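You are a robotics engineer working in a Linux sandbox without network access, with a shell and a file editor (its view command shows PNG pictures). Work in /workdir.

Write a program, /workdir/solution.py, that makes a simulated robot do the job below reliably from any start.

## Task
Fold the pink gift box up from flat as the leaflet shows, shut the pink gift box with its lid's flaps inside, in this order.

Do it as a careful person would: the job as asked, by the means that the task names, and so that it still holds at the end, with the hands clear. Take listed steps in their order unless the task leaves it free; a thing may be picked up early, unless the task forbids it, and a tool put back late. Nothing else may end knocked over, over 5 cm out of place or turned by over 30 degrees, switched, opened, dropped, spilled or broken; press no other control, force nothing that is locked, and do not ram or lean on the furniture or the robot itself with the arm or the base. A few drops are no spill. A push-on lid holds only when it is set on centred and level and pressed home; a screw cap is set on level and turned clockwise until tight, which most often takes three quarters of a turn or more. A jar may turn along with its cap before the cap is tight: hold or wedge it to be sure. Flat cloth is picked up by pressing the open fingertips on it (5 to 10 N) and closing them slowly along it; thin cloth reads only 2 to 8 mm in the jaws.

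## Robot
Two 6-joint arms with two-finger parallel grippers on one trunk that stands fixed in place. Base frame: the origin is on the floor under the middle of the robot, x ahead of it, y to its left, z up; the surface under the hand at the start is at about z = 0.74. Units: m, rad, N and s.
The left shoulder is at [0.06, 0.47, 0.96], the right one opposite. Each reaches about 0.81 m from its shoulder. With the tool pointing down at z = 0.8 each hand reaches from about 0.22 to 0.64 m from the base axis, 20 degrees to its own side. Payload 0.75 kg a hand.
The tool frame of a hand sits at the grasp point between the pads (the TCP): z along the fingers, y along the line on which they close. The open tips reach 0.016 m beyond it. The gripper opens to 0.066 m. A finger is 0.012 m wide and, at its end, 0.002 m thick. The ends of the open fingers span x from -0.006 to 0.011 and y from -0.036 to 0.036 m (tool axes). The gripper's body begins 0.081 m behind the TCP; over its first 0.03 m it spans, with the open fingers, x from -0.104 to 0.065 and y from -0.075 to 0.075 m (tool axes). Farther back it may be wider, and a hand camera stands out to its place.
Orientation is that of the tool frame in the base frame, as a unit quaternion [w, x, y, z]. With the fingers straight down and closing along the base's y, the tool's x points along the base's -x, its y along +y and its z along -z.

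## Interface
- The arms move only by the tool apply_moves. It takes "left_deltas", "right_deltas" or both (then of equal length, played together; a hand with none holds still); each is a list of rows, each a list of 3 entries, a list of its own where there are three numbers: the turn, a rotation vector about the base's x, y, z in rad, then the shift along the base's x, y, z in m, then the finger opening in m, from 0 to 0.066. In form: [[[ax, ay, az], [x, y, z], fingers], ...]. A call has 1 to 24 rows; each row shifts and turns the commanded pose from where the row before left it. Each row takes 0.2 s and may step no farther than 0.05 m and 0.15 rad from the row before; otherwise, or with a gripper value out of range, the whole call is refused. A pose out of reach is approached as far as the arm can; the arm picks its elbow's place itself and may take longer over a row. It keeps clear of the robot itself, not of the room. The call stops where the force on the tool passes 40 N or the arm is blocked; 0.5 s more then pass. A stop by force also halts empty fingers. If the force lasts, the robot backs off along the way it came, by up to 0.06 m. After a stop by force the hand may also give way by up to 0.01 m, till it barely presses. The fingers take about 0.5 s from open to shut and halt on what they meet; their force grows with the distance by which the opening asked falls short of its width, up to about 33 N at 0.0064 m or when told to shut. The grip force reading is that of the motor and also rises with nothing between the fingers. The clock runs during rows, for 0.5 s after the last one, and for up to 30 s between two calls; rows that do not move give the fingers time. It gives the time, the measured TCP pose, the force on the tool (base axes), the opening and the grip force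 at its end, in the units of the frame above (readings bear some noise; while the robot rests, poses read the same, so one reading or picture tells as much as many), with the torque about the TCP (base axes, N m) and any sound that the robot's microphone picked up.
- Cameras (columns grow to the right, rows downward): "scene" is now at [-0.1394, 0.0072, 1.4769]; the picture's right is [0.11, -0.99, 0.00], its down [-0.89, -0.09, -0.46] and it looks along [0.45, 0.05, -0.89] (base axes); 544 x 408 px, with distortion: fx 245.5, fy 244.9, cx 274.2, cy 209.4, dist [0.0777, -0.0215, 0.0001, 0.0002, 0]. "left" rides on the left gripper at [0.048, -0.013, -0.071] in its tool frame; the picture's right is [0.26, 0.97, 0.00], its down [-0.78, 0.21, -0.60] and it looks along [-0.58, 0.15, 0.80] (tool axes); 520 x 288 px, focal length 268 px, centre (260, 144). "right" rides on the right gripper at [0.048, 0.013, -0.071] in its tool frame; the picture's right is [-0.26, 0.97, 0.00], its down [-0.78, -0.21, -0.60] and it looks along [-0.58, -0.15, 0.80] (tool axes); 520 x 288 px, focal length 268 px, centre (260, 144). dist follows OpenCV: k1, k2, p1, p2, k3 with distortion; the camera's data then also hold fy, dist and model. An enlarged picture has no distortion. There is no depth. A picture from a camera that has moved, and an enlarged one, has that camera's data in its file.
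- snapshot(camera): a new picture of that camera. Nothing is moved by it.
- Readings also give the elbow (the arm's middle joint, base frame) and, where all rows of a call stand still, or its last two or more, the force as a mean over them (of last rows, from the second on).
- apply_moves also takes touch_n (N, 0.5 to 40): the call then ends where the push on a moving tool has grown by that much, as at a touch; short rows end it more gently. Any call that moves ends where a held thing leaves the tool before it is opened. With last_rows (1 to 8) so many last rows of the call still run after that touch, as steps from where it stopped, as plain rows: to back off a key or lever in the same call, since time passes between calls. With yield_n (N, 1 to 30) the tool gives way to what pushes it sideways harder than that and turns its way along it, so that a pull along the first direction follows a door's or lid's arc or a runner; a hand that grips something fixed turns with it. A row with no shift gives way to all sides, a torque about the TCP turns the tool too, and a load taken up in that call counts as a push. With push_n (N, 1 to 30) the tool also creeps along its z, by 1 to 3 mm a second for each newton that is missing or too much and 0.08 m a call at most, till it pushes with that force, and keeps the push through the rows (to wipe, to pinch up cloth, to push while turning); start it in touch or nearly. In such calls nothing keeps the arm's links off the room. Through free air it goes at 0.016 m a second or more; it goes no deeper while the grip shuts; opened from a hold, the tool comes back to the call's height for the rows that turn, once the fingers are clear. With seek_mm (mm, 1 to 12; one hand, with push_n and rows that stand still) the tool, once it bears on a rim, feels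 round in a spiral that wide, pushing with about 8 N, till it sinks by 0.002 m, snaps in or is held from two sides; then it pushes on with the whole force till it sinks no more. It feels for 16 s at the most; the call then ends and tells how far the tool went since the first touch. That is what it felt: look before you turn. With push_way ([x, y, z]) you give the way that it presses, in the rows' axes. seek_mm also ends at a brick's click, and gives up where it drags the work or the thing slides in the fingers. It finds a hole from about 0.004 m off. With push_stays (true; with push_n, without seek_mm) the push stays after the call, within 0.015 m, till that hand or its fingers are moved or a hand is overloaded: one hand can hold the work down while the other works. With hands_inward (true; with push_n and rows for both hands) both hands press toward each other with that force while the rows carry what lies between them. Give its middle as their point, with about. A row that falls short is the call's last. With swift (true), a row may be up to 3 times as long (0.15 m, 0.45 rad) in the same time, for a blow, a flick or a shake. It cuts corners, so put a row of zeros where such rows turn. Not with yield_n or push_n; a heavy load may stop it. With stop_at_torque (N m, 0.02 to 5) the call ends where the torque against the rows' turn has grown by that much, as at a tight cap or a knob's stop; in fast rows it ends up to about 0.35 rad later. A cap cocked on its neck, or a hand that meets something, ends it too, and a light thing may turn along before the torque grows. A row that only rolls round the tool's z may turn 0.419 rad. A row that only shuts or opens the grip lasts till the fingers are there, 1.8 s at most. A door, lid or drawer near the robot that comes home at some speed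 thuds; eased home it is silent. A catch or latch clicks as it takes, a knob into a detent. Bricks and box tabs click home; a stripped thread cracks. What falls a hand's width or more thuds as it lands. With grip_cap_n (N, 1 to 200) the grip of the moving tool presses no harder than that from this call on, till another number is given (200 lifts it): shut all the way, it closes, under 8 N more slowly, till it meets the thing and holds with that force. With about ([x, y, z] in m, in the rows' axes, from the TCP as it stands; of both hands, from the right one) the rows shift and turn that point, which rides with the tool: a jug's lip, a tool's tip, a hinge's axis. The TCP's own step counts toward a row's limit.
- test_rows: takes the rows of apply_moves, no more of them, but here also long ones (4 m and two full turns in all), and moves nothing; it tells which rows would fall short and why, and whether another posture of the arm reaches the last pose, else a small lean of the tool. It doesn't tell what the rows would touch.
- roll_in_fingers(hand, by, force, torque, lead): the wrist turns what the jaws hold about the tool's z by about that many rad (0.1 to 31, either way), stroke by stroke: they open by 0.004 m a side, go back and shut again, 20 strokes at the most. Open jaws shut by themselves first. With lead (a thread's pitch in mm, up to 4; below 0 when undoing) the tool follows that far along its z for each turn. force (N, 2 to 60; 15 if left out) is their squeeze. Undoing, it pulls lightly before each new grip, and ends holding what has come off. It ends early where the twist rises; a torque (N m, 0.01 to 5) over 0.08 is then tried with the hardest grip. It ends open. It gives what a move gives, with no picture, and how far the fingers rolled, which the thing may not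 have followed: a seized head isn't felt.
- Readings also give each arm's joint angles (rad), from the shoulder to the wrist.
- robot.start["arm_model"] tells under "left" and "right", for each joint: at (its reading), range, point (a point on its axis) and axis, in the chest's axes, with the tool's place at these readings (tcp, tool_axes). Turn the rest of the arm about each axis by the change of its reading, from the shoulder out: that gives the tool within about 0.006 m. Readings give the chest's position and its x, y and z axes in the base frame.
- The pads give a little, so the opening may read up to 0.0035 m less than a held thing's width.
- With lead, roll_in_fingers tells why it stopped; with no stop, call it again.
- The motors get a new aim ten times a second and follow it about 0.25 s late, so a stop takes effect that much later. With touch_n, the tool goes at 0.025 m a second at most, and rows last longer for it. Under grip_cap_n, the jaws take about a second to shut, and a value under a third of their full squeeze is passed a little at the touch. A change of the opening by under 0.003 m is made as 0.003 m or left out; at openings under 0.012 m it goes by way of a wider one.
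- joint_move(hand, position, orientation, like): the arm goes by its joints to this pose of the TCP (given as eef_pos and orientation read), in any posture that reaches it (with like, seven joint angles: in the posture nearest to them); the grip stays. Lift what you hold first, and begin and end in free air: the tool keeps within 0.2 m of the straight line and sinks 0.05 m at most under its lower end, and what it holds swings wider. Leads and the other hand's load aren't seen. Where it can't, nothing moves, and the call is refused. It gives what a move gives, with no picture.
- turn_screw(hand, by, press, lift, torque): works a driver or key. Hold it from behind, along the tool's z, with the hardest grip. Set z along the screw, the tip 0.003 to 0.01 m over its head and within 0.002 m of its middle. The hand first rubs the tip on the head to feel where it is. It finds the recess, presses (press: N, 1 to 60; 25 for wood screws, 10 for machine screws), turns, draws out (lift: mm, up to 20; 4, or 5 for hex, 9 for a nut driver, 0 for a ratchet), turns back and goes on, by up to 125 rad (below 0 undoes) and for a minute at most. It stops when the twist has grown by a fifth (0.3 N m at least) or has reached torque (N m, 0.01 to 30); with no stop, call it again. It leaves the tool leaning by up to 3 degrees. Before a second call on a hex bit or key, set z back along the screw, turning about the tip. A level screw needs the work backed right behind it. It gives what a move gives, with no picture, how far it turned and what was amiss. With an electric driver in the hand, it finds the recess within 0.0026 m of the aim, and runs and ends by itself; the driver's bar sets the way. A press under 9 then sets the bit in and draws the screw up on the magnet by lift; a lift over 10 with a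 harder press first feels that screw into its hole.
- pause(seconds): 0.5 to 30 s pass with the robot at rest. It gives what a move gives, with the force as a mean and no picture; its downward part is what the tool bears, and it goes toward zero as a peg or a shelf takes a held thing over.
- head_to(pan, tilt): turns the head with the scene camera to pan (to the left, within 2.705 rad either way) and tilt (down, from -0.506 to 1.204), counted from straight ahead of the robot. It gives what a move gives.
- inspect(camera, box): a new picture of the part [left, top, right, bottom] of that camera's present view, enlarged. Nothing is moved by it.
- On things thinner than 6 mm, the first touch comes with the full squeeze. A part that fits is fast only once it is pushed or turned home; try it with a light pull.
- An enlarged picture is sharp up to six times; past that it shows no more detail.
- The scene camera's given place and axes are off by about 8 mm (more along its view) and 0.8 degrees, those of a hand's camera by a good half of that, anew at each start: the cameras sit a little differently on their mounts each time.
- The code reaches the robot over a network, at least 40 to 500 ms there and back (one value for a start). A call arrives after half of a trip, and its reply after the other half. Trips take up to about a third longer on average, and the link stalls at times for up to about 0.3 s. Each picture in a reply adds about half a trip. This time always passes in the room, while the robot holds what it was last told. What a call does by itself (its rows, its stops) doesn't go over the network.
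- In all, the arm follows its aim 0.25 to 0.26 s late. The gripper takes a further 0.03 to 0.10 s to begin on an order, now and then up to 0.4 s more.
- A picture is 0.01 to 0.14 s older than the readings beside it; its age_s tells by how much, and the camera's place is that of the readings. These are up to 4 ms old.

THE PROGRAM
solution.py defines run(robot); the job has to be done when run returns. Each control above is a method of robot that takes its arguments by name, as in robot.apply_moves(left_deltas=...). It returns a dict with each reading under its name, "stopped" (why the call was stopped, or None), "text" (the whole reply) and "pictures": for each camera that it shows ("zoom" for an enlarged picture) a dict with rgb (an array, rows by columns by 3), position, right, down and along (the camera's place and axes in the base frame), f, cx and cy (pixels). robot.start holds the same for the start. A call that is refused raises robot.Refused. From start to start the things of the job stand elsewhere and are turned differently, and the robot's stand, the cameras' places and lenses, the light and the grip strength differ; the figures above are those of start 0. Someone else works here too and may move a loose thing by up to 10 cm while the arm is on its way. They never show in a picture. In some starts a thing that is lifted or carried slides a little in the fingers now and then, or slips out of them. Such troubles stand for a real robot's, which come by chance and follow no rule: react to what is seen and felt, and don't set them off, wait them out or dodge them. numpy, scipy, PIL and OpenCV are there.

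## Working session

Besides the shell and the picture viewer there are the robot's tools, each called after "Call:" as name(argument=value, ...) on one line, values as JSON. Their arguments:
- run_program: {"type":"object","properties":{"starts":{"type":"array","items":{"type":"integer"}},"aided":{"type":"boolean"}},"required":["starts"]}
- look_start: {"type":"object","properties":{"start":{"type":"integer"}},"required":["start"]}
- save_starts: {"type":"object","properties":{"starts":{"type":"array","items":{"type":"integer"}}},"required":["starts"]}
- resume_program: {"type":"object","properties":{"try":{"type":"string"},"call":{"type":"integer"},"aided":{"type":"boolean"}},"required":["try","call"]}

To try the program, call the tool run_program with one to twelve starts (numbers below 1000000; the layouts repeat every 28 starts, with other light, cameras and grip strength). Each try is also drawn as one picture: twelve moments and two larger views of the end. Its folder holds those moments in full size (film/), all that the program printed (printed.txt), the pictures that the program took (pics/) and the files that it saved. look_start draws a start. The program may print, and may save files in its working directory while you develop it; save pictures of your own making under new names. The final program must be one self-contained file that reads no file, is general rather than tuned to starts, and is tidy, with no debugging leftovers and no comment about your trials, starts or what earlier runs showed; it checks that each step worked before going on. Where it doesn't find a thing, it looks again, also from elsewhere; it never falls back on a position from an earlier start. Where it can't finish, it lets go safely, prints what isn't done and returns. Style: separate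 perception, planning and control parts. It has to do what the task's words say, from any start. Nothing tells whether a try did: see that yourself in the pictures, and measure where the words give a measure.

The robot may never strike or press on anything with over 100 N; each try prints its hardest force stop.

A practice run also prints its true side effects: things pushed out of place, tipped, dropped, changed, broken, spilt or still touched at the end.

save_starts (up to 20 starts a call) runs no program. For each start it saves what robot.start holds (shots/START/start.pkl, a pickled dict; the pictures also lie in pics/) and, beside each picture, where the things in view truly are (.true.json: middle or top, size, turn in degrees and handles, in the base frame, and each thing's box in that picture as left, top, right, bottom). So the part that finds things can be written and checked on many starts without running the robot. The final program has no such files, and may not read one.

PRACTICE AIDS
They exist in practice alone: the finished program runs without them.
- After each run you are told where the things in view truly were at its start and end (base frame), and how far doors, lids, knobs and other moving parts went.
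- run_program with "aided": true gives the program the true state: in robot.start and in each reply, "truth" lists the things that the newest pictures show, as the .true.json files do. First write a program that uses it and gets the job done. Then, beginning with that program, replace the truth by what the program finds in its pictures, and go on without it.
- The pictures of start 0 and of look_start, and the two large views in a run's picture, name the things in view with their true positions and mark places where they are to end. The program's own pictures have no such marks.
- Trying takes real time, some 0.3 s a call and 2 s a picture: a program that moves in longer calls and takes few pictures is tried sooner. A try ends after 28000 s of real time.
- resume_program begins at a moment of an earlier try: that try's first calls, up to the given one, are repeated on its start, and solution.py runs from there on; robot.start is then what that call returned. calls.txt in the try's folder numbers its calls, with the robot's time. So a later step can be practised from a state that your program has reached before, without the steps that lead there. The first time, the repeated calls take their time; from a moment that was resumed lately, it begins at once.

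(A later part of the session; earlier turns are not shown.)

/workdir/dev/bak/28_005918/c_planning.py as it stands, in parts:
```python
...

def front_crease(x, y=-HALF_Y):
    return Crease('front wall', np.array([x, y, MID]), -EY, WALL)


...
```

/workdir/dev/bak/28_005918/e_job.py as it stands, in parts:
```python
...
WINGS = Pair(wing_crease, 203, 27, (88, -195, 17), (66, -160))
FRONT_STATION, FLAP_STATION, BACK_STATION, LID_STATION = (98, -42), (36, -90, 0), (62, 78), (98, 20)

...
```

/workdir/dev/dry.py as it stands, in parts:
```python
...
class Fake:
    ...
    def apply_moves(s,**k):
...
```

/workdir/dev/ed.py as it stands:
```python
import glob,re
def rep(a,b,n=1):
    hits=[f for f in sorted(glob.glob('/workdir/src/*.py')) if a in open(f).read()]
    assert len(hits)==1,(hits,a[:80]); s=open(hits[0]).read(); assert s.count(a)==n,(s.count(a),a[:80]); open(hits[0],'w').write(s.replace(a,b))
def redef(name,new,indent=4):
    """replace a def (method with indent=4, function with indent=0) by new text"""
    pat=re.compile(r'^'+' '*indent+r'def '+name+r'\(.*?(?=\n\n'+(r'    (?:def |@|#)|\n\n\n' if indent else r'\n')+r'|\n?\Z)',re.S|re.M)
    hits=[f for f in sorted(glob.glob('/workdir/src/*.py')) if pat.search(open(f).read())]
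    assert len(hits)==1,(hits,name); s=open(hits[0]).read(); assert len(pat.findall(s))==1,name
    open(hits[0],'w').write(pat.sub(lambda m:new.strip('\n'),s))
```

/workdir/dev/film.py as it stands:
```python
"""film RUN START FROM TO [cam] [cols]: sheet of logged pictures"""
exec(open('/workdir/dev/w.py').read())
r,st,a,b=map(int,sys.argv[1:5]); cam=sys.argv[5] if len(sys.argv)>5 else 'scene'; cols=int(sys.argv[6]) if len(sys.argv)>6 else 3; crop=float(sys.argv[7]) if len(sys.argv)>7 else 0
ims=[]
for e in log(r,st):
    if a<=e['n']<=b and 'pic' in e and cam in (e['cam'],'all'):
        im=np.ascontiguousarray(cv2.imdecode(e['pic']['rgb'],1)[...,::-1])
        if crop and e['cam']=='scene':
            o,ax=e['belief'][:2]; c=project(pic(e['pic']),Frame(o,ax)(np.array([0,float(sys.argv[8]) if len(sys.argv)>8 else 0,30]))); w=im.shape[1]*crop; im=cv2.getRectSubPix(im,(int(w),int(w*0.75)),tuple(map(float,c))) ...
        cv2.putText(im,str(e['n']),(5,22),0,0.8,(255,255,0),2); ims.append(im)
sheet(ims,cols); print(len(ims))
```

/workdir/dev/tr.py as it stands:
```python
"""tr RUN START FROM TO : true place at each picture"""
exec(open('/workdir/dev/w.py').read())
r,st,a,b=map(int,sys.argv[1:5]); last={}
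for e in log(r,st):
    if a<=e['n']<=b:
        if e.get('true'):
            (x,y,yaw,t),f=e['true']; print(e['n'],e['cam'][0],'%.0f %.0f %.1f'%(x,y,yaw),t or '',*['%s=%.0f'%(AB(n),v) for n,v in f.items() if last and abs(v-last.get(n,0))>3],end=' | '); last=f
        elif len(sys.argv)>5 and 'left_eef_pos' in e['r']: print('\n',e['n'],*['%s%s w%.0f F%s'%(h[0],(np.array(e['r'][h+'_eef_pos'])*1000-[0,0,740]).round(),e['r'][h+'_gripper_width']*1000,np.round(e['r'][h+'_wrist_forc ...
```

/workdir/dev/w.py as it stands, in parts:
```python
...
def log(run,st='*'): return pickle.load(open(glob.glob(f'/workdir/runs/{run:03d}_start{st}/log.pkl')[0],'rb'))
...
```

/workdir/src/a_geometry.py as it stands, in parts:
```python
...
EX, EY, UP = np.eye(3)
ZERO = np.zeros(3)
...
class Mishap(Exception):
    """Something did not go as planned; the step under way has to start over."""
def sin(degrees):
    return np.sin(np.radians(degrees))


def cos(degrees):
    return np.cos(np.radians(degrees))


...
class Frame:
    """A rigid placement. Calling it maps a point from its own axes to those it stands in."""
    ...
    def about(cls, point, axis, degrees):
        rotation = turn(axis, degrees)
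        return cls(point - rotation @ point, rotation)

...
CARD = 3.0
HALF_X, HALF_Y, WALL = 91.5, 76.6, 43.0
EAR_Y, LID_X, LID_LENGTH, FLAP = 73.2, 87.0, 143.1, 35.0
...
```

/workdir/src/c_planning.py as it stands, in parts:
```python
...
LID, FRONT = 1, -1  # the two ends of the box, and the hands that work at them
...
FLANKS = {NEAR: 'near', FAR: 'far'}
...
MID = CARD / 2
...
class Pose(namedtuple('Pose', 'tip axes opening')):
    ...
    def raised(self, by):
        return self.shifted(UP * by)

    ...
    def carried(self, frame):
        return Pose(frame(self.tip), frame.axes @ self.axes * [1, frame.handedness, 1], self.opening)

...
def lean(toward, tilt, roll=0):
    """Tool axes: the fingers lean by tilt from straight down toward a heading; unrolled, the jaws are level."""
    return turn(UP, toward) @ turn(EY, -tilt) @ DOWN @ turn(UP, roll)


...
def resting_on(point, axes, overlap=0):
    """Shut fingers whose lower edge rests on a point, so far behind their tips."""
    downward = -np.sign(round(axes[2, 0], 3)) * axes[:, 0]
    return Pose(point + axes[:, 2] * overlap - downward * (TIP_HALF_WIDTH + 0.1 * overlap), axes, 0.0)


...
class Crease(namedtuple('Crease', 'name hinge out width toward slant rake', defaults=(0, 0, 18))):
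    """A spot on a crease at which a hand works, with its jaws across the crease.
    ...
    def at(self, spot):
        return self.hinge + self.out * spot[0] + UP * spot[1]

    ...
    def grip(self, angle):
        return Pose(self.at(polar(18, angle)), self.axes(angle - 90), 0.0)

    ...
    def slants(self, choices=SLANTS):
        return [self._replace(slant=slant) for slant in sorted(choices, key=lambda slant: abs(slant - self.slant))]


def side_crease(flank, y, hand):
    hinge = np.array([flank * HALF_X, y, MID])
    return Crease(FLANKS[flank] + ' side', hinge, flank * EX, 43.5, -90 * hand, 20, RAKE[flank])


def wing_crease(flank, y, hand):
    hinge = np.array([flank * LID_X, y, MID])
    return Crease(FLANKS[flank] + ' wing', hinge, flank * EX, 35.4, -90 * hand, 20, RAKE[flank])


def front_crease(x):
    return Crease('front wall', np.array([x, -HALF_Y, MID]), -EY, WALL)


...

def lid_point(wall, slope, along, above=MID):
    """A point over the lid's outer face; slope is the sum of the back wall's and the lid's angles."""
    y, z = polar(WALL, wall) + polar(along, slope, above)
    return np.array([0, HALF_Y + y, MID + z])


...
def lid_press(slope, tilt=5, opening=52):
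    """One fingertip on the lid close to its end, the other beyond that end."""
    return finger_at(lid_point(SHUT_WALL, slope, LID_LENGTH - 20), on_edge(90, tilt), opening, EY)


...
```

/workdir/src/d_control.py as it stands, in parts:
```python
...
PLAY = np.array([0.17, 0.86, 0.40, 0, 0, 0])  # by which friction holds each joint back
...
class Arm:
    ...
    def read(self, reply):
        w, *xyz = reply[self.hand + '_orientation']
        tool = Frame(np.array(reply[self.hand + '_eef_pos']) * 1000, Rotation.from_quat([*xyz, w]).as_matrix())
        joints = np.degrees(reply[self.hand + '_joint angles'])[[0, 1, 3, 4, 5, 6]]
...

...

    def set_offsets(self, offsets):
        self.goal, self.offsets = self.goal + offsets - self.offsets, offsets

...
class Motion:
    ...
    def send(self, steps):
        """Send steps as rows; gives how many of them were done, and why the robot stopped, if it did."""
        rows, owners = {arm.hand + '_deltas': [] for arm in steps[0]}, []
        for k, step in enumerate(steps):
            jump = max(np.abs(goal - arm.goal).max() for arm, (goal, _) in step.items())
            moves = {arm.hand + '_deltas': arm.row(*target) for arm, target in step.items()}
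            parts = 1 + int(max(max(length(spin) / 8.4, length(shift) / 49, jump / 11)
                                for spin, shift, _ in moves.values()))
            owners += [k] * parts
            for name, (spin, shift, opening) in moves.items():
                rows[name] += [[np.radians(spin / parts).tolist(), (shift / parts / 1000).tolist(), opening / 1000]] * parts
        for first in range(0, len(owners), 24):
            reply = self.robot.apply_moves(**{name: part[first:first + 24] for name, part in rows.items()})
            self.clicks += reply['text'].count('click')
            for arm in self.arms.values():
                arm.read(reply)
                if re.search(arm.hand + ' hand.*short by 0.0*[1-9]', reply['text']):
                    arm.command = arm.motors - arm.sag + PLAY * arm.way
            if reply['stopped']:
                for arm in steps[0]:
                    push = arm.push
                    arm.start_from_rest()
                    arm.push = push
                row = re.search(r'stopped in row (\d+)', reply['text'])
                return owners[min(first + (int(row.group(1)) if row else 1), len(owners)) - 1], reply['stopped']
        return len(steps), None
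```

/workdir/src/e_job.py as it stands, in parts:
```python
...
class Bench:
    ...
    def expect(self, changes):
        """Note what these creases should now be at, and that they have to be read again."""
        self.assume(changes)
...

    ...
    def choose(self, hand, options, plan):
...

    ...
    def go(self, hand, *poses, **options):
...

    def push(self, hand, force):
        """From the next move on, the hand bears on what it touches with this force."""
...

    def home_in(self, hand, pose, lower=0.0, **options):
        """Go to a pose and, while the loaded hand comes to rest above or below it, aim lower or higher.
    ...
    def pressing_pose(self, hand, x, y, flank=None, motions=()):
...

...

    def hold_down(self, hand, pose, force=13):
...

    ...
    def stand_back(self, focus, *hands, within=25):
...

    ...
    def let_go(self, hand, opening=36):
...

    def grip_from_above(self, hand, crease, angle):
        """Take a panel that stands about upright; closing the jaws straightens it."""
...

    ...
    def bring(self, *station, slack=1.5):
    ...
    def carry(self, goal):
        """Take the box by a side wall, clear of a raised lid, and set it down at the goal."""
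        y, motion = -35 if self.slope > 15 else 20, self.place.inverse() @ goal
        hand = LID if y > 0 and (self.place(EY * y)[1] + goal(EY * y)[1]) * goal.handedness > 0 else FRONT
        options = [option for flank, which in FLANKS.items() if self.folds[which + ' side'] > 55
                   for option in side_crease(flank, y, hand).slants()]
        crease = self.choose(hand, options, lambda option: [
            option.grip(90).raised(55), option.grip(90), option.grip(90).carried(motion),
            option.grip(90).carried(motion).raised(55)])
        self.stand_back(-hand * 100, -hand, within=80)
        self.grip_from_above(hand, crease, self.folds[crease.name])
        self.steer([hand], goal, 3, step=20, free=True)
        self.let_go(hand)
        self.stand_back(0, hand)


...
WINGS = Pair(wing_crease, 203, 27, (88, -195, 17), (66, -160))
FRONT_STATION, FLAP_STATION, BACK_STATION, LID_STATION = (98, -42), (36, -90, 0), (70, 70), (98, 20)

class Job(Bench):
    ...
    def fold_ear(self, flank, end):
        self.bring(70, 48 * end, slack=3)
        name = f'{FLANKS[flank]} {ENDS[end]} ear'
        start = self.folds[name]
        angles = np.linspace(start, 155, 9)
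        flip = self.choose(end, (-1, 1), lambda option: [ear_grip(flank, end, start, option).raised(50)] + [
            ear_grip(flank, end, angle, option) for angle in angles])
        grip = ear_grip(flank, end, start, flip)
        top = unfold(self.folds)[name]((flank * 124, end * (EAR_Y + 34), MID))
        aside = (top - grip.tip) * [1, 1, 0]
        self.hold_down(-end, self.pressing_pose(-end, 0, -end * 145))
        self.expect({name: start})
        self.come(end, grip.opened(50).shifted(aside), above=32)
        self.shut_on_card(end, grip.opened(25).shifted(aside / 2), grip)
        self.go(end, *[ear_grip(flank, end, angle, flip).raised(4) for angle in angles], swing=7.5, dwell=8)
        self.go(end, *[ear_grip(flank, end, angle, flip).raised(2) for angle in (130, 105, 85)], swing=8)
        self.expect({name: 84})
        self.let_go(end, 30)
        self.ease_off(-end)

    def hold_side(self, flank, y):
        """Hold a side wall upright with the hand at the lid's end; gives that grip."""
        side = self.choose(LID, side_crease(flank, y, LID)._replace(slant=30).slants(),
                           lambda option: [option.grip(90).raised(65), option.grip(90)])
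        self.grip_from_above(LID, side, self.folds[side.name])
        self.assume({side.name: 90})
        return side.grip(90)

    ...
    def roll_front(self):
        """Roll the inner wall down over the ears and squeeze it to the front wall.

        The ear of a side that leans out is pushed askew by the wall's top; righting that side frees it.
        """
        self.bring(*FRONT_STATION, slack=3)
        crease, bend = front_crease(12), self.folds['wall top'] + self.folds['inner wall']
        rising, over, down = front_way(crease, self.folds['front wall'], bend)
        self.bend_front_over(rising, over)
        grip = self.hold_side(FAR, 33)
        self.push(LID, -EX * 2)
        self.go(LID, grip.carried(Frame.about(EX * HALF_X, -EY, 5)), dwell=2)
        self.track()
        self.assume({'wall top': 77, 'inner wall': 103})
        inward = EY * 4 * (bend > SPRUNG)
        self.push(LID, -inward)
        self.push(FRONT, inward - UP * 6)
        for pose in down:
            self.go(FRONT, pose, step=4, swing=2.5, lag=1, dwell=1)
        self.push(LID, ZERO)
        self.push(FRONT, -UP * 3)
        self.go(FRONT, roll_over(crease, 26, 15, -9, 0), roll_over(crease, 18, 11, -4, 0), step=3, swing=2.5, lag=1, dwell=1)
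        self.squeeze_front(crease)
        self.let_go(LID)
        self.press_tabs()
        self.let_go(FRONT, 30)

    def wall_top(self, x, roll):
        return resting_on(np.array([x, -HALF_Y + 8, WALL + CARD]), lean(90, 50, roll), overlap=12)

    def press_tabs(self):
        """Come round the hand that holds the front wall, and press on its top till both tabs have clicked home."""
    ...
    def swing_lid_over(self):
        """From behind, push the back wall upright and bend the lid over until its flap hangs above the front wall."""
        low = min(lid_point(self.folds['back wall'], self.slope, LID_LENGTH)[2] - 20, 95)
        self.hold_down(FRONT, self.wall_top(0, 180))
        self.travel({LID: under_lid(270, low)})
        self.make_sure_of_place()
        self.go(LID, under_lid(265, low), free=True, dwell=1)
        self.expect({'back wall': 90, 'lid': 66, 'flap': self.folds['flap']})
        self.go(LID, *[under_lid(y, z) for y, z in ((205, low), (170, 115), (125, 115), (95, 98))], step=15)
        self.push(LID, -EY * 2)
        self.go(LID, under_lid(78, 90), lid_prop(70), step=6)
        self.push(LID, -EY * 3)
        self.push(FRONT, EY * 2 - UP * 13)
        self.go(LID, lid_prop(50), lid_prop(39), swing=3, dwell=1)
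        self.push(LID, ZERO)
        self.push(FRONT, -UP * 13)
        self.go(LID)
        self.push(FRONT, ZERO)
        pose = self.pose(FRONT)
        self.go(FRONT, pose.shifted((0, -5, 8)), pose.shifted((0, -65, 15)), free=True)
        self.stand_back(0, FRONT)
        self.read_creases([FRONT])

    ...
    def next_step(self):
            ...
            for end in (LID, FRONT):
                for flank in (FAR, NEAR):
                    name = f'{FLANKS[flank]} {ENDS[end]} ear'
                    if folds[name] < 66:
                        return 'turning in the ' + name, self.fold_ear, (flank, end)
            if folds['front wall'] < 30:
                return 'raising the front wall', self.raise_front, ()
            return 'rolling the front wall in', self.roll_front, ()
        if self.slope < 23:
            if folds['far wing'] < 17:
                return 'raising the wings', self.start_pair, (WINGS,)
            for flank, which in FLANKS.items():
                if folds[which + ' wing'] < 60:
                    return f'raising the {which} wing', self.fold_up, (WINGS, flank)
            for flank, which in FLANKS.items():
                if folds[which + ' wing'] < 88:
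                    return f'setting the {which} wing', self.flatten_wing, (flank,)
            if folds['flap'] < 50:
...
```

```bash
cd /workdir; sed -n '/def raise_back/,/let_go/p' dev/bak/27_225951/e_job.py;  sed -n '/def raise_back/,/let_go/p' dev/bak/27_235256/e_job.py; python3 dev/tr.py 72 13 286 296 l; echo; python3 dev/tr.py 72 9 269 279 l; echo;  cat > dev/q3.py <<'E'
exec(open('/workdir/dev/w.py').read())
for st,a in ((13,292),(15,279),(9,275),(16,277)):
    L=log(72,st)
    for e in L:
        if e['n']==a:
            for h in HANDS:
                q=e['r'][h+'_orientation']; R=Rotation.from_quat([*q[1:],q[0]]).as_matrix(); print(st,h,R[:,2].round(2),np.array(e['r'][h+'_eef_pos'])*1000)
E
python3 dev/q3.py; python3 dev/film.py 72 13 289 294 scene 2
```

```text
    def raise_back(self):
        """Tip the tray over onto its back wall, while the lid lies on the table, and set it down again."""
        self.bring(62, 78, slack=3)
        crease = front_crease(-25, -EAR_Y)
        way = [crease.grip(90, radius=16).carried(Frame.about(np.array([0, HALF_Y, MID]), -EX, angle)).raised(angle / 22)
               for angle in np.linspace(0, 94, 10)]
        self.stand_back(FRONT, -150)
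        self.grip_from_above(LID, crease, 90, radius=16)
        self.expect({'back wall': 36, 'lid': 4})
        self.go(LID, *way[1:], step=25, dwell=15)
        self.go(LID, *way[-2::-1], step=30)
        self.let_go(LID, 40)
    def raise_back(self):
        """Tip the tray over onto its back wall, while the lid lies on the table, and set it down again."""
        self.bring(62, 78, slack=3)
        crease = front_crease(-25, -EAR_Y)
        way = [crease.grip(90, radius=16).carried(Frame.about(np.array([0, HALF_Y, MID]), -EX, angle)).raised(angle / 22)
               for angle in np.linspace(0, 94, 10)]
        self.stand_back(-150, FRONT)
        self.grip_from_above(LID, crease, 90, radius=16)
        self.expect({'back wall': 36, 'lid': 4})
        self.go(LID, *way[1:], step=25, dwell=15)
        self.go(LID, *way[-2::-1], step=30)
        self.let_go(LID, 40)

 286 l[340.   3.  85.] w36 F[ 5. -6. -5.] 
 287 l[333.  10.  93.] w36 F[ 5. -7. -6.] 
 288 l[525.   2.  88.] w50 F[-11.   8.   2.] 289 s 430 -42 3.1  | 
 290 l[516.   4.  65.] w50 F[14. -9. -7.] 
 291 l[524.   8.  36.] w50 F[-9.  7.  6.] 
 292 l[521.   6.  36.] w2 F[ 14. -10.   0.] 
 293 l[517.   6.  36.] w2 F[14. -8.  0.] 294 s 430 -43 3.1  WT=73 FBE=69 FFE=90 FS=92 | 
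 295 l[520.   8.  37.] w2 F[-1.  2. -0.] 
 296 l[518.   6.  38.] w2 F[-2.  1.  0.] 

 269 l[335.  -2.  94.] w36 F[-0.  1. -6.] 
 270 l[329.  -2. 103.] w36 F[  7. -10.  -5.] 
 271 l[512. -13. 100.] w50 F[-9.  8.  2.] 272 s 415 -51 1.3  | 
 273 l[511.  -9.  76.] w50 F[ 17. -13.  -5.] 
 274 l[515.  -8.  45.] w50 F[-12.   9.   4.] 
 275 l[513.  -9.  46.] w2 F[ 16. -13.   0.] 
 276 l[510.  -8.  45.] w2 F[ 17. -10.   0.] 277 s 414 -51 1.9  WT=76 FFE=90 FS=92 | 
 278 l[512.  -5.  48.] w2 F[-4.  4. -4.] 
 279 l[511.  -8.  49.] w2 F[ 8. -6. -5.] 
13 left [ 0.  -0.7 -0.7] [520.6   6.3 776.3]
13 right [ 0.   0.4 -0.9] [ 443.  -117.4  786.6]
15 left [-0.  -0.7 -0.8] [503.3  -1.8 764.1]
15 right [-0.   0.5 -0.9] [ 449.9 -124.4  796.1]
9 left [ 0.  -0.6 -0.8] [513.4  -8.6 785.9]
9 right [-0.   0.4 -0.9] [ 430.4 -131.6  789.1]
16 left [ 0.1 -0.6 -0.8] [517.2   0.7 780.5]
16 right [-0.   0.5 -0.9] [ 457.3 -127.1  797.1]
2
```

View /tmp/m.png

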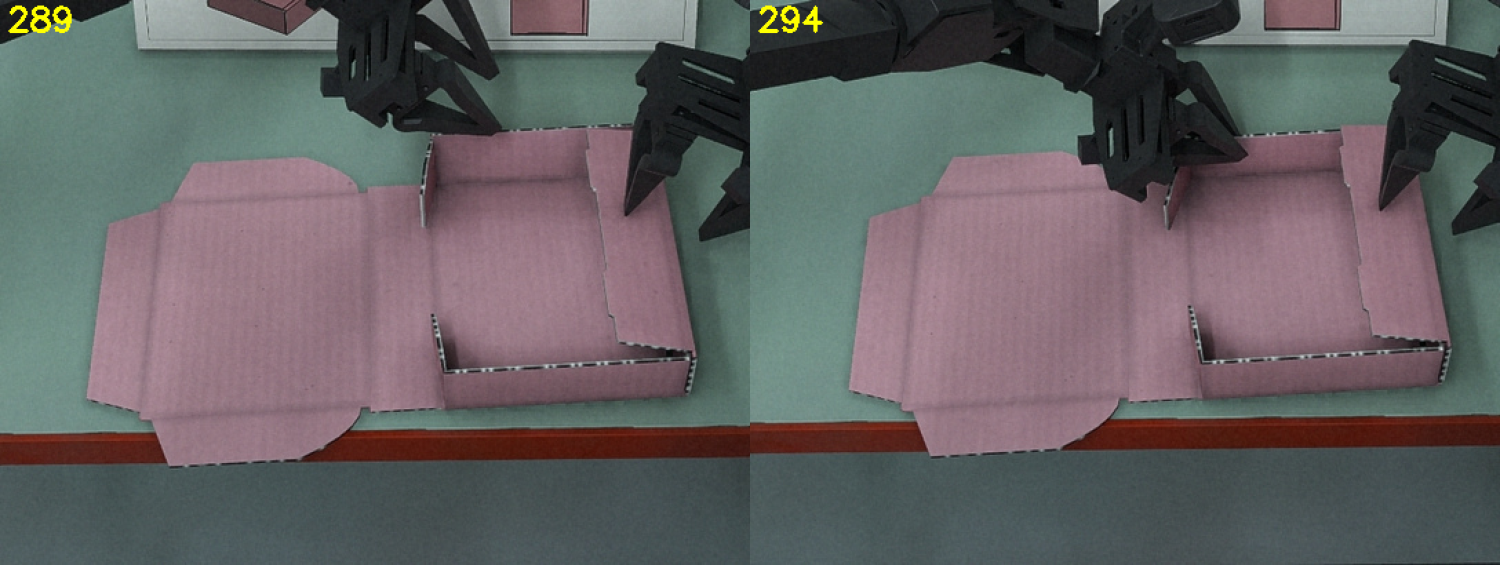

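```bash
cd /workdir; python3 - <<'E'
exec(open('/workdir/dev/ed.py').read())
redef('raise_back','''
    def raise_back(self):
        """Tip the tray over onto its back wall, while the lid lies on the table, and set it down again."""
        self.bring(*BACK_STATION, slack=3)
        crease = front_crease(-25, -EAR_Y)
        way = [crease.grip(90).carried(Frame.about(np.array([0, HALF_Y, MID]), -EX, angle)).raised(angle / 30)
               for angle in np.linspace(0, 94, 10)]
        self.stand_back(-150, FRONT)
        self.grip_from_above(LID, crease, 90)
        self.expect({'back wall': 36, 'lid': self.folds['lid']})
        self.go(LID, *way[1:], step=25, dwell=15)
        self.go(LID, *way[-2::-1], step=30)
        self.let_go(LID, 40)
''')
rep("(70, 70), (98, 20)","(62, 78), (98, 20)")
rep("def front_crease(x):\n    return Crease('front wall', np.array([x, -HALF_Y, MID]), -EY, WALL)","def front_crease(x, y=-HALF_Y):\n    return Crease('front wall', np.array([x, y, MID]), -EY, WALL)")
rep('''def wing_crease(flank, y, hand):''','''def side_holds(flank, y, hand, slant=20):
    """Ways to hold an upright side wall; the more the hand leans, the higher it grips, to clear the box's end."""
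    gap = EAR_Y - hand * y
    return [crease._replace(hinge=crease.at((0, np.clip(52 - gap * cos(crease.slant) / sin(crease.slant + 1), 0, 12))))
            for crease in side_crease(flank, y, hand)._replace(slant=slant).slants()]


def wing_crease(flank, y, hand):''')
rep("for option in side_crease(flank, y, hand).slants()]","for option in side_holds(flank, y, hand)]")
rep("self.choose(LID, side_crease(flank, y, LID)._replace(slant=30).slants(),\n                           lambda","self.choose(LID, side_holds(flank, y, LID, 30),\n                           lambda")
rep("self.hold_down(-end, self.pressing_pose(-end, 0, -end * 145))","self.hold_down(-end, wall_top() if self.locked else self.pressing_pose(-end, 0, -end * 145))")
rep('''    def wall_top(self, x, roll):
        return resting_on(np.array([x, -HALF_Y + 8, WALL + CARD]), lean(90, 50, roll), overlap=12)

''','')
rep("self.wall_top(0, 180)","wall_top()")
rep('''def lid_point(''','''def wall_top():
    """Shut fingers that rest on the finished front wall."""
    return resting_on(np.array([0, -HALF_Y + 8, WALL + CARD]), lean(90, 50, 180), overlap=12)


def lid_point(''')
rep('''        if self.slope < 23:
''','''        if self.slope < 25:
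            for flank, which in FLANKS.items():
                if folds[which + ' back ear'] < 76:  # it would wedge the back wall
                    return f'turning in the {which} back ear', self.fold_ear, (flank, LID)
''')
E
python3 dev/dry.py | tail; dev/mk watch=shutting until=4 from=72:13:471,72:15:453,72:14:485,72:10:529
```

```text
rolling the front wall in | box=2@travel:165/come:169/bend_front_over:441[lfinger]
raising the wings | q4=15@come:172/take:326/start_pair:365
calls 389 t 806
```

Call:
resume_program(try="072_start13", call=471, aided=true)

```text
start 13: the program ran to its end; ended at 1037 s after 117 calls; force stops 0; side effects: none; picture: runs/078_start13/film.png
truly, at the start (base frame, m): pink gift box middle [0.454, -0.03, 0.741], turned 18.0 degrees; pink gift box left lid wing middle [0.296, 0.123, 0.741], turned to 0.0 degrees (shut 90.0, open 0.0); pink gift box left back ear middle [0.316, 0.028, 0.741], turned to 0.0 degrees (shut 90.0, open 0.0); pink gift box lid middle [0.395, 0.152, 0.741], turned to 0.0 degrees (shut 90.0, open 0.0); pink gift box back wall middle [0.423, 0.064, 0.741], turned to -0.0 degrees (shut 90.0, open 0.0); pink gift box lid flap middle [0.368, 0.237, 0.741], turned to 0.0 degrees (shut 90.0, open 0.0); pink gift box left side middle [0.346, -0.065, 0.741], turned to 0.0 degrees (shut 90.0, open 0.0); pink gift box right lid wing middle [0.492, 0.187, 0.741], turned to 0.0 degrees (shut 90.0, open 0.0); pink gift box right back ear middle [0.531, 0.098, 0.741], turned to 0.0 degrees (shut 90.0, open 0.0); pink gift box left front ear middle [0.377, -0.16, 0.741], turned to -0.0 degrees (shut 90.0, open 0.0); pink gift box right side middle [0.561, 0.005, 0.741], turned to 0.0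 degrees (shut 90.0, open 0.0); pink gift box front wall middle [0.484, -0.123, 0.741], turned to -0.0 degrees (shut 90.0, open 0.0); pink gift box wall top middle [0.491, -0.147, 0.741], turned to 0.0 degrees (shut 90.0, open 0.0); pink gift box inner wall middle [0.499, -0.17, 0.741], turned to 0.0 degrees (shut 90.0, open 0.0); pink gift box right front ear middle [0.592, -0.09, 0.741], turned to 0.0 degrees (shut 90.0, open 0.0); leaflet middle [0.745, 0.05, 0.873], turned -91.0 degrees
truly, at the end (base frame, m): pink gift box middle [0.415, 0.007, 0.741], turned -4.0 degrees; pink gift box wall top middle [0.41, -0.067, 0.784], turned to 93.0 degrees (shut 90.0, open 0.0); pink gift box front wall middle [0.41, -0.07, 0.763], turned to 89.3 degrees (shut 90.0, open 0.0); pink gift box inner wall middle [0.41, -0.063, 0.763], turned to 86.1 degrees (shut 90.0, open 0.0); pink gift box lid flap middle [0.41, -0.058, 0.761], turned to 84.5 degrees (shut 90.0, open 0.0); pink gift box left back ear middle [0.354, 0.085, 0.763], turned to 89.4 degrees (shut 90.0, open 0.0); pink gift box back wall middle [0.421, 0.084, 0.763], turned to 87.3 degrees (shut 90.0, open 0.0); pink gift box lid middle [0.416, 0.014, 0.782], turned to 95.0 degrees (shut 90.0, open 0.0); pink gift box left side middle [0.324, 0.013, 0.763], turned to 89.6 degrees (shut 90.0, open 0.0); pink gift box left lid wing middle [0.331, 0.018, 0.765], turned to 98.7 degrees (shut 90.0, open 0.0); pink gift box right lid wing middle [0.5, 0.005, 0.765], turned to 99.2 degrees (shut 90.0, open 0.0); pink gift box right side middle [0.507, 0.0, 0.763], turned to 89.6 degrees (shut 90.0, open 0.0); blue vent cap middle [0.495, 0.56, 0.748], turned -90.0 degrees; refill bottle middle [0.585, 0.56, 0.767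], turned -90.0 degrees; leaflet middle [0.745, 0.05, 0.873], turned -91.0 degrees
truly, parts that move: pink gift box left lid wing turns from 90 (shut) to 0 (open) degrees: 0 at the start, 0 to 98.9 on the way, 98.7 at the end; pink gift box left back ear turns from 90 (shut) to 0 (open) degrees: 0 at the start, 0 to 90.1 on the way, 89.4 at the end; pink gift box lid turns from 90 (shut) to 0 (open) degrees: 0 at the start, -0.3 to 95 on the way, 95 at the end; pink gift box back wall turns from 90 (shut) to 0 (open) degrees: -0 at the start, -0.7 to 90.6 on the way, 87.3 at the end; pink gift box lid flap turns from 90 (shut) to 0 (open) degrees: 0 at the start, 0 to 113.2 on the way, 84.5 at the end; pink gift box left side turns from 90 (shut) to 0 (open) degrees: 0 at the start, 0 to 89.6 on the way, 89.6 at the end; pink gift box right lid wing turns from 90 (shut) to 0 (open) degrees: 0 at the start, 0 to 99.5 on the way, 99.2 at the end; pink gift box right back ear turns from 90 (shut) to 0 (open) degrees: 0 at the start, 0 to 145.1 on the way, 89.4 at the end
```

```bash
cd /workdir; dev/o
```

```text
#### runs/078_start13
471 == turning in the far back ear t=0
505  seen 385 42 -1.9   NS=89 NBE=83 WT=92 IW=87 FW=89 flap=63 FBE=84 NW=99 FS=89 FW=100 NFE=90
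505 == raising the back wall t=877
523  seen 387 39 -2.2   WT=88 IW=91 BW=35
523 == shutting the lid t=918
529   . shut_o 385 38 -3 F[-95 -36 19]e[-4 -1 -0]w2
547   . swing_ 417 17 -0 NBE=88 WT=92 IW=87 BW=74 FBE=88 lid=4 L[ -2 111 65]e[-2 4 -2]w65 F[ -1 -55 46]e[-0 1 3]w0
549   . swing_ 417 17 -0 NBE=90 WT=92 IW=87 BW=91 FBE=90 lid=18 L[ 3 72 57]e[ 3 5 -1]w66 F[ -1 -55 46]e[-0 1 3]w0
551   . swing_ 417 17 -0 NBE=90 WT=92 IW=87 BW=91 FBE=90 lid=60 L[ 2 55 51]e[2 2 3]w65 F[ -1 -54 46]e[-0 3 3]w0
553   . swing_ 417 17 -0 NBE=90 WT=93 IW=86 BW=91 FBE=90 lid=59 L[ 2 57 52]e[2 5 4]w66 F[ -1 -54 46]e[-0 2 3]w0
559  seen 415 14 -0.9   NBE=90(saw 85) WT=93 IW=86(saw 90) BW=90 FBE=90(saw 84) lid=55
565   . tuck_f 417 9 -1 flap=67 lid=65 L[ 3 63 55]e[3 7 7]w66 F[ 0 -59 92]e[ 0 -2 2]w44
567   . tuck_f 415 17 -2 flap=76 lid=66 L[-2 55 57]e[-2 -1 8]w66 F[ -4 -52 91]e[-4 0 2]w35
569   . tuck_f 415 16 -2 flap=102 lid=66 L[-1 54 57]e[-1 -2 9]w66 F[ -5 -47 89]e[-5 1 2]w29
572   . home_i 415 17 -2 flap=113 lid=68 L[-0 52 57]e[-1 -1 9]w66 F[ -3 -45 86]e[-3 -1 -1]w28
574   . home_i 415 17 -3 flap=109 lid=81 L[ 1 53 57]e[ 0 -1 9]w66 F[ -4 -52 56]e[-4 -1 -0]w28
576   . tuck_f 414 13 -4 flap=88 BW=87 lid=90 L[ 2 55 57]e[1 2 9]w66 F[ -6 -66 49]e[-6 4 -1]w52
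579   . home_i 415 7 -4 flap=85 BW=88 lid=95 F[ -5 -74 40]e[-5 -4 -2]w52
581   . home_i 415 7 -4 flap=84 BW=87 lid=95 F[ -4 -76 40]e[-4 -5 -3]w52
583   . press_ 415 7 -4 flap=84 BW=87 lid=95 F[ 1 -72 62]e[ 1 -1 0]w52
588  seen 415 7 -4.1   NBE=89(saw 85) flap=84 BW=87 FBE=89(saw 84) lid=95
588 == end t=1037
588 UNDONE None
588 end t=1037
```

```bash
cd /workdir; python3 - <<'E'
exec(open('/workdir/dev/ed.py').read())
rep('''        self.push(FRONT, -UP * 3)
        self.home_in(FRONT, lid_press(181), step=4)
        self.push(FRONT, ZERO)
        self.go(FRONT, lid_press(181).raised(20), step=4)
        self.go(FRONT, lid_press(181).raised(120), free=True)
''','''        flush = lid_press(180.5)
        self.push(FRONT, -UP)
        self.home_in(FRONT, flush, step=4)
        self.push(FRONT, ZERO)
        self.go(FRONT, flush.raised(20), step=4)
        self.go(FRONT, flush.raised(120), free=True)
''')
rep('''    def set_offsets(self, offsets):''','''    def fall_short(self):
        """The robot has not taken up the last rows: go on from where the arm stands."""
        self.command = self.motors - self.sag + PLAY * self.way

    def set_offsets(self, offsets):''')
rep('''            reply = self.robot.apply_moves(**{name: part[first:first + 24] for name, part in rows.items()})
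''','''            try:
                reply = self.robot.apply_moves(**{name: part[first:first + 24] for name, part in rows.items()})
            except self.robot.Refused as refusal:
                for arm in steps[0]:
                    arm.fall_short()
                    arm.goal = arm.motors + arm.offsets
                raise Mishap(f'a move was refused ({refusal})')
''')
rep('''                    arm.command = arm.motors - arm.sag + PLAY * arm.way
''','''                    arm.fall_short()
''')
E
python3 dev/dry.py 440 -30 10 1 269 | tail;python3 dev/dry.py 480 40 -10 -1 | tail;  dev/mk
```

```text
raising the sides | plate=4@come:172/take:326/start_pair:365
rolling the front wall in | box=2@travel:165/come:169/bend_front_over:441[lfinger] hands=15@travel:165/press_tabs:500/roll_front:494[d405,wrist,5/14]
raising the wings | plate=6@come:172/take:326/start_pair:365
calls 380 t 791
rolling the front wall in | box=2@travel:165/come:169/bend_front_over:441[rfinger]
raising the wings | q4=15@come:172/take:326/start_pair:365
calls 389 t 806
```

Call:
run_program(starts=[11,2,17,0,1,3,4,5,6,7,8,18], aided=true)

```text
start 11: the program ran to its end; ended at 1088 s after 568 calls; force stops 0; side effects: none; picture: runs/079_start11/film.png
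truly, at the start (base frame, m): pink gift box middle [0.431, -0.038, 0.741], turned 9.0 degrees; pink gift box inner wall middle [0.454, -0.184, 0.741], turned to 0.0 degrees (shut 90.0, open 0.0); pink gift box left lid wing middle [0.299, 0.137, 0.741], turned to 0.0 degrees (shut 90.0, open 0.0); pink gift box wall top middle [0.45, -0.16, 0.741], turned to -0.0 degrees (shut 90.0, open 0.0); pink gift box left back ear middle [0.304, 0.041, 0.741], turned to 0.0 degrees (shut 90.0, open 0.0); pink gift box lid middle [0.401, 0.151, 0.741], turned to 0.0 degrees (shut 90.0, open 0.0); pink gift box back wall middle [0.416, 0.059, 0.741], turned to -0.0 degrees (shut 90.0, open 0.0); pink gift box front wall middle [0.446, -0.136, 0.741], turned to -0.0 degrees (shut 90.0, open 0.0); pink gift box left front ear middle [0.335, -0.155, 0.741], turned to -0.0 degrees (shut 90.0, open 0.0); pink gift box lid flap middle [0.388, 0.238, 0.741], turned to 0.0 degrees (shut 90.0, open 0.0); pink gift box left side middle [0.319, -0.056, 0.741], turned to 0.0 degrees (shut 90.0, open 0.0); pink gift box right front ear middle [0.558, -0.12, 0.741], turned to -0.0 degrees (shut 90.0, open 0.0); pink gift box right lid wing middle [0.503, 0.169, 0.741], turned to 0.0 degrees (shut 90.0, open 0.0); pink gift box right back ear middle [0.527, 0.075, 0.741], turned to 0.0 degrees (shut 90.0, open 0.0); pink gift box right side middle [0.543, -0.021, 0.741], turned to 0.0 degrees (shut 90.0, open 0.0); leaflet middle [0.698, 0.027, 0.873], turned -90.0 degrees
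truly, at the end (base frame, m): pink gift box middle [0.413, 0.011, 0.741], turned -1.0 degrees; pink gift box wall top middle [0.413, -0.062, 0.784], turned to 91.9 degrees (shut 90.0, open 0.0); pink gift box front wall middle [0.413, -0.066, 0.763], turned to 89.3 degrees (shut 90.0, open 0.0); pink gift box lid flap middle [0.413, -0.054, 0.767], turned to 86.6 degrees (shut 90.0, open 0.0); pink gift box inner wall middle [0.413, -0.059, 0.763], turned to 87.2 degrees (shut 90.0, open 0.0); pink gift box back wall middle [0.414, 0.089, 0.763], turned to 87.1 degrees (shut 90.0, open 0.0); pink gift box left back ear middle [0.347, 0.085, 0.763], turned to 89.3 degrees (shut 90.0, open 0.0); pink gift box lid middle [0.413, 0.018, 0.785], turned to 92.8 degrees (shut 90.0, open 0.0); pink gift box left lid wing middle [0.329, 0.016, 0.768], turned to 98.7 degrees (shut 90.0, open 0.0); pink gift box left side middle [0.322, 0.012, 0.763], turned to 89.3 degrees (shut 90.0, open 0.0); pink gift box right side middle [0.505, 0.01, 0.763], turned to 89.3 degrees (shut 90.0, open 0.0); blue vent cap middle [0.445, 0.56, 0.748], turned -90.0 degrees; refill bottle middle [0.535, 0.56, 0.767], turned -90.0 degrees; leaflet middle [0.698, 0.027, 0.873], turned -90.0 degrees; parts block middle [0.48, 0.66, 0.763], turned -90.0 degrees
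truly, parts that move: pink gift box inner wall turns from 90 (shut) to 0 (open) degrees: 0 at the start, 0 to 111.8 on the way, 87.2 at the end; pink gift box left lid wing turns from 90 (shut) to 0 (open) degrees: 0 at the start, -0.5 to 172 on the way, 98.7 at the end; pink gift box wall top turns from 90 (shut) to 0 (open) degrees: -0 at the start, -0.5 to 98.7 on the way, 91.9 at the end; pink gift box left back ear turns from 90 (shut) to 0 (open) degrees: 0 at the start, -0.8 to 153.2 on the way, 89.3 at the end; pink gift box lid turns from 90 (shut) to 0 (open) degrees: 0 at the start, -1.8 to 93.4 on the way, 92.8 at the end; pink gift box back wall turns from 90 (shut) to 0 (open) degrees: -0 at the start, -2.5 to 90.6 on the way, 87.1 at the end; pink gift box front wall turns from 90 (shut) to 0 (open) degrees: -0 at the start, -4.7 to 91.6 on the way, 89.3 at the end; pink gift box left front ear turns from 90 (shut) to 0 (open) degrees: -0 at the start, -0.8 to 152 on the way, 89.5 at the end
While raising the wings: the fingers missed the card.

start 2: the program ran to its end; ended at 1052 s after 547 calls; force stops 0; side effects: none; picture: runs/079_start2/film.png
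truly, at the start (base frame, m): pink gift box middle [0.483, -0.078, 0.741], turned -177.0 degrees; pink gift box right lid wing middle [0.39, -0.278, 0.741], turned to 0.0 degrees (shut 90.0, open 0.0); pink gift box lid middle [0.493, -0.269, 0.741], turned to 0.0 degrees (shut 90.0, open 0.0); pink gift box right back ear middle [0.375, -0.182, 0.741], turned to 0.0 degrees (shut 90.0, open 0.0); pink gift box lid flap middle [0.498, -0.358, 0.741], turned to 0.0 degrees (shut 90.0, open 0.0); pink gift box back wall middle [0.488, -0.176, 0.741], turned to -0.0 degrees (shut 90.0, open 0.0); pink gift box right side middle [0.37, -0.084, 0.741], turned to 0.0 degrees (shut 90.0, open 0.0); pink gift box left lid wing middle [0.596, -0.267, 0.741], turned to 0.0 degrees (shut 90.0, open 0.0); pink gift box left back ear middle [0.601, -0.17, 0.741], turned to 0.0 degrees (shut 90.0, open 0.0); pink gift box right front ear middle [0.364, 0.016, 0.741], turned to -0.0 degrees (shut 90.0, open 0.0); pink gift box left side middle [0.596, -0.072, 0.741], turned to 0.0 degrees (shut 90.0, open 0.0); pink gift box inner wall middle [0.475, 0.069, 0.741], turned to 0.0 degrees (shut 90.0, open 0.0); pink gift box wall top middle [0.476, 0.045, 0.741], turned to -0.0 degrees (shut 90.0, open 0.0); pink gift box front wall middle [0.477, 0.02, 0.741], turned to -0.0 degrees (shut 90.0, open 0.0); leaflet middle [0.725, -0.051, 0.873], turned -85.0 degrees; pink gift box left front ear middle [0.59, 0.028, 0.741], turned to -0.0 degrees (shut 90.0, open 0.0)
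truly, at the end (base frame, m): pink gift box middle [0.421, -0.006, 0.741], turned 180.0 degrees; pink gift box wall top middle [0.421, 0.067, 0.785], turned to 88.3 degrees (shut 90.0, open 0.0); pink gift box right front ear middle [0.357, 0.068, 0.763], turned to 89.5 degrees (shut 90.0, open 0.0); pink gift box front wall middle [0.421, 0.07, 0.763], turned to 89.3 degrees (shut 90.0, open 0.0); pink gift box inner wall middle [0.421, 0.063, 0.764], turned to 90.7 degrees (shut 90.0, open 0.0); pink gift box lid flap middle [0.421, 0.059, 0.764], turned to 85.6 degrees (shut 90.0, open 0.0); pink gift box back wall middle [0.42, -0.084, 0.763], turned to 87.2 degrees (shut 90.0, open 0.0); pink gift box right back ear middle [0.353, -0.079, 0.763], turned to 89.3 degrees (shut 90.0, open 0.0); pink gift box lid middle [0.421, -0.013, 0.783], turned to 94.0 degrees (shut 90.0, open 0.0); pink gift box right side middle [0.329, -0.006, 0.763], turned to 89.4 degrees (shut 90.0, open 0.0); pink gift box right lid wing middle [0.336, -0.01, 0.767], turned to 98.4 degrees (shut 90.0, open 0.0); pink gift box left side middle [0.512, -0.007, 0.763], turned to 89.4 degrees (shut 90.0, open 0.0); blue vent cap middle [0.495, 0.51, 0.748], turned -90.0 degrees; leaflet middle [0.725, -0.051, 0.873], turned -85.0 degrees; refill bottle middle [0.585, 0.51, 0.767], turned -90.0 degrees
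truly, parts that move: pink gift box right lid wing turns from 90 (shut) to 0 (open) degrees: 0 at the start, -1.5 to 172 on the way, 98.4 at the end; pink gift box lid turns from 90 (shut) to 0 (open) degrees: 0 at the start, -1.9 to 94.2 on the way, 94 at the end; pink gift box right back ear turns from 90 (shut) to 0 (open) degrees: 0 at the start, -1.5 to 154.7 on the way, 89.3 at the end; pink gift box lid flap turns from 90 (shut) to 0 (open) degrees: 0 at the start, 0 to 141.2 on the way, 85.6 at the end; pink gift box back wall turns from 90 (shut) to 0 (open) degrees: -0 at the start, -3.7 to 90.6 on the way, 87.2 at the end; pink gift box right side turns from 90 (shut) to 0 (open) degrees: 0 at the start, 0 to 135.5 on the way, 89.4 at the end; pink gift box left lid wing turns from 90 (shut) to 0 (open) degrees: 0 at the start, -0.1 to 172 on the way, 98.7 at the end; pink gift box left back ear turns from 90 (shut) to 0 (open) degrees: 0 at the start, -0.1 to 149 on the way, 89.3 at the end

start 17: the program ran to its end; ended at 1296 s after 564 calls; force stops 0; side effects: gift box inner is still touched; gift box lid is still touched; gift box roll is still touched; picture: runs/079_start17/film.png
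truly, at the start (base frame, m): pink gift box middle [0.453, 0.046, 0.741], turned -170.0 degrees; pink gift box inner wall middle [0.427, 0.192, 0.741], turned to -0.0 degrees (shut 90.0, open 0.0); pink gift box wall top middle [0.431, 0.168, 0.741], turned to -0.0 degrees (shut 90.0, open 0.0); pink gift box front wall middle [0.436, 0.143, 0.741], turned to -0.0 degrees (shut 90.0, open 0.0); pink gift box right front ear middle [0.324, 0.125, 0.741], turned to 0.0 degrees (shut 90.0, open 0.0); pink gift box left front ear middle [0.546, 0.165, 0.741], turned to -0.0 degrees (shut 90.0, open 0.0); pink gift box right back ear middle [0.359, -0.07, 0.741], turned to 0.0 degrees (shut 90.0, open 0.0); pink gift box right side middle [0.342, 0.026, 0.741], turned to 0.0 degrees (shut 90.0, open 0.0); pink gift box right lid wing middle [0.386, -0.163, 0.741], turned to 0.0 degrees (shut 90.0, open 0.0); pink gift box left side middle [0.564, 0.066, 0.741], turned to 0.0 degrees (shut 90.0, open 0.0); pink gift box back wall middle [0.471, -0.05, 0.741], turned to -0.0 degrees (shut 90.0, open 0.0); leaflet middle [0.712, 0.114, 0.873], turned -93.0 degrees; pink gift box lid middle [0.487, -0.142, 0.741], turned to 0.0 degrees (shut 90.0, open 0.0); blue vent cap middle [0.495, 0.56, 0.748], turned -90.0 degrees; pink gift box lid flap middle [0.503, -0.229, 0.741], turned to 0.0 degrees (shut 90.0, open 0.0); refill bottle middle [0.585, 0.56, 0.767], turned -90.0 degrees
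truly, at the end (base frame, m): pink gift box middle [0.347, 0.176, 0.845], turned 89.0 degrees; pink gift box wall top middle [0.421, 0.181, 0.888], turned to 93.3 degrees (shut 90.0, open 0.0); pink gift box lid middle [0.34, 0.182, 0.885], turned to 95.0 degrees (shut 90.0, open 0.0); pink gift box lid flap middle [0.412, 0.178, 0.865], turned to 84.6 degrees (shut 90.0, open 0.0); pink gift box inner wall middle [0.417, 0.178, 0.867], turned to 85.7 degrees (shut 90.0, open 0.0); pink gift box front wall middle [0.424, 0.178, 0.867], turned to 89.4 degrees (shut 90.0, open 0.0); pink gift box left lid wing middle [0.341, 0.096, 0.881], turned to 99.6 degrees (shut 90.0, open 0.0); pink gift box right lid wing middle [0.344, 0.263, 0.856], turned to 99.2 degrees (shut 90.0, open 0.0); pink gift box left side middle [0.346, 0.088, 0.88], turned to 89.6 degrees (shut 90.0, open 0.0); pink gift box right side middle [0.349, 0.27, 0.853], turned to 89.6 degrees (shut 90.0, open 0.0); pink gift box back wall middle [0.27, 0.18, 0.866], turned to 87.3 degrees (shut 90.0, open 0.0); pink gift box left back ear middle [0.273, 0.114, 0.876], turned to 89.3 degrees (shut 90.0, open 0.0); leaflet middle [0.712, 0.114, 0.873], turned -93.0 degrees; blue vent cap middle [0.495, 0.56, 0.748], turned -90.0 degrees
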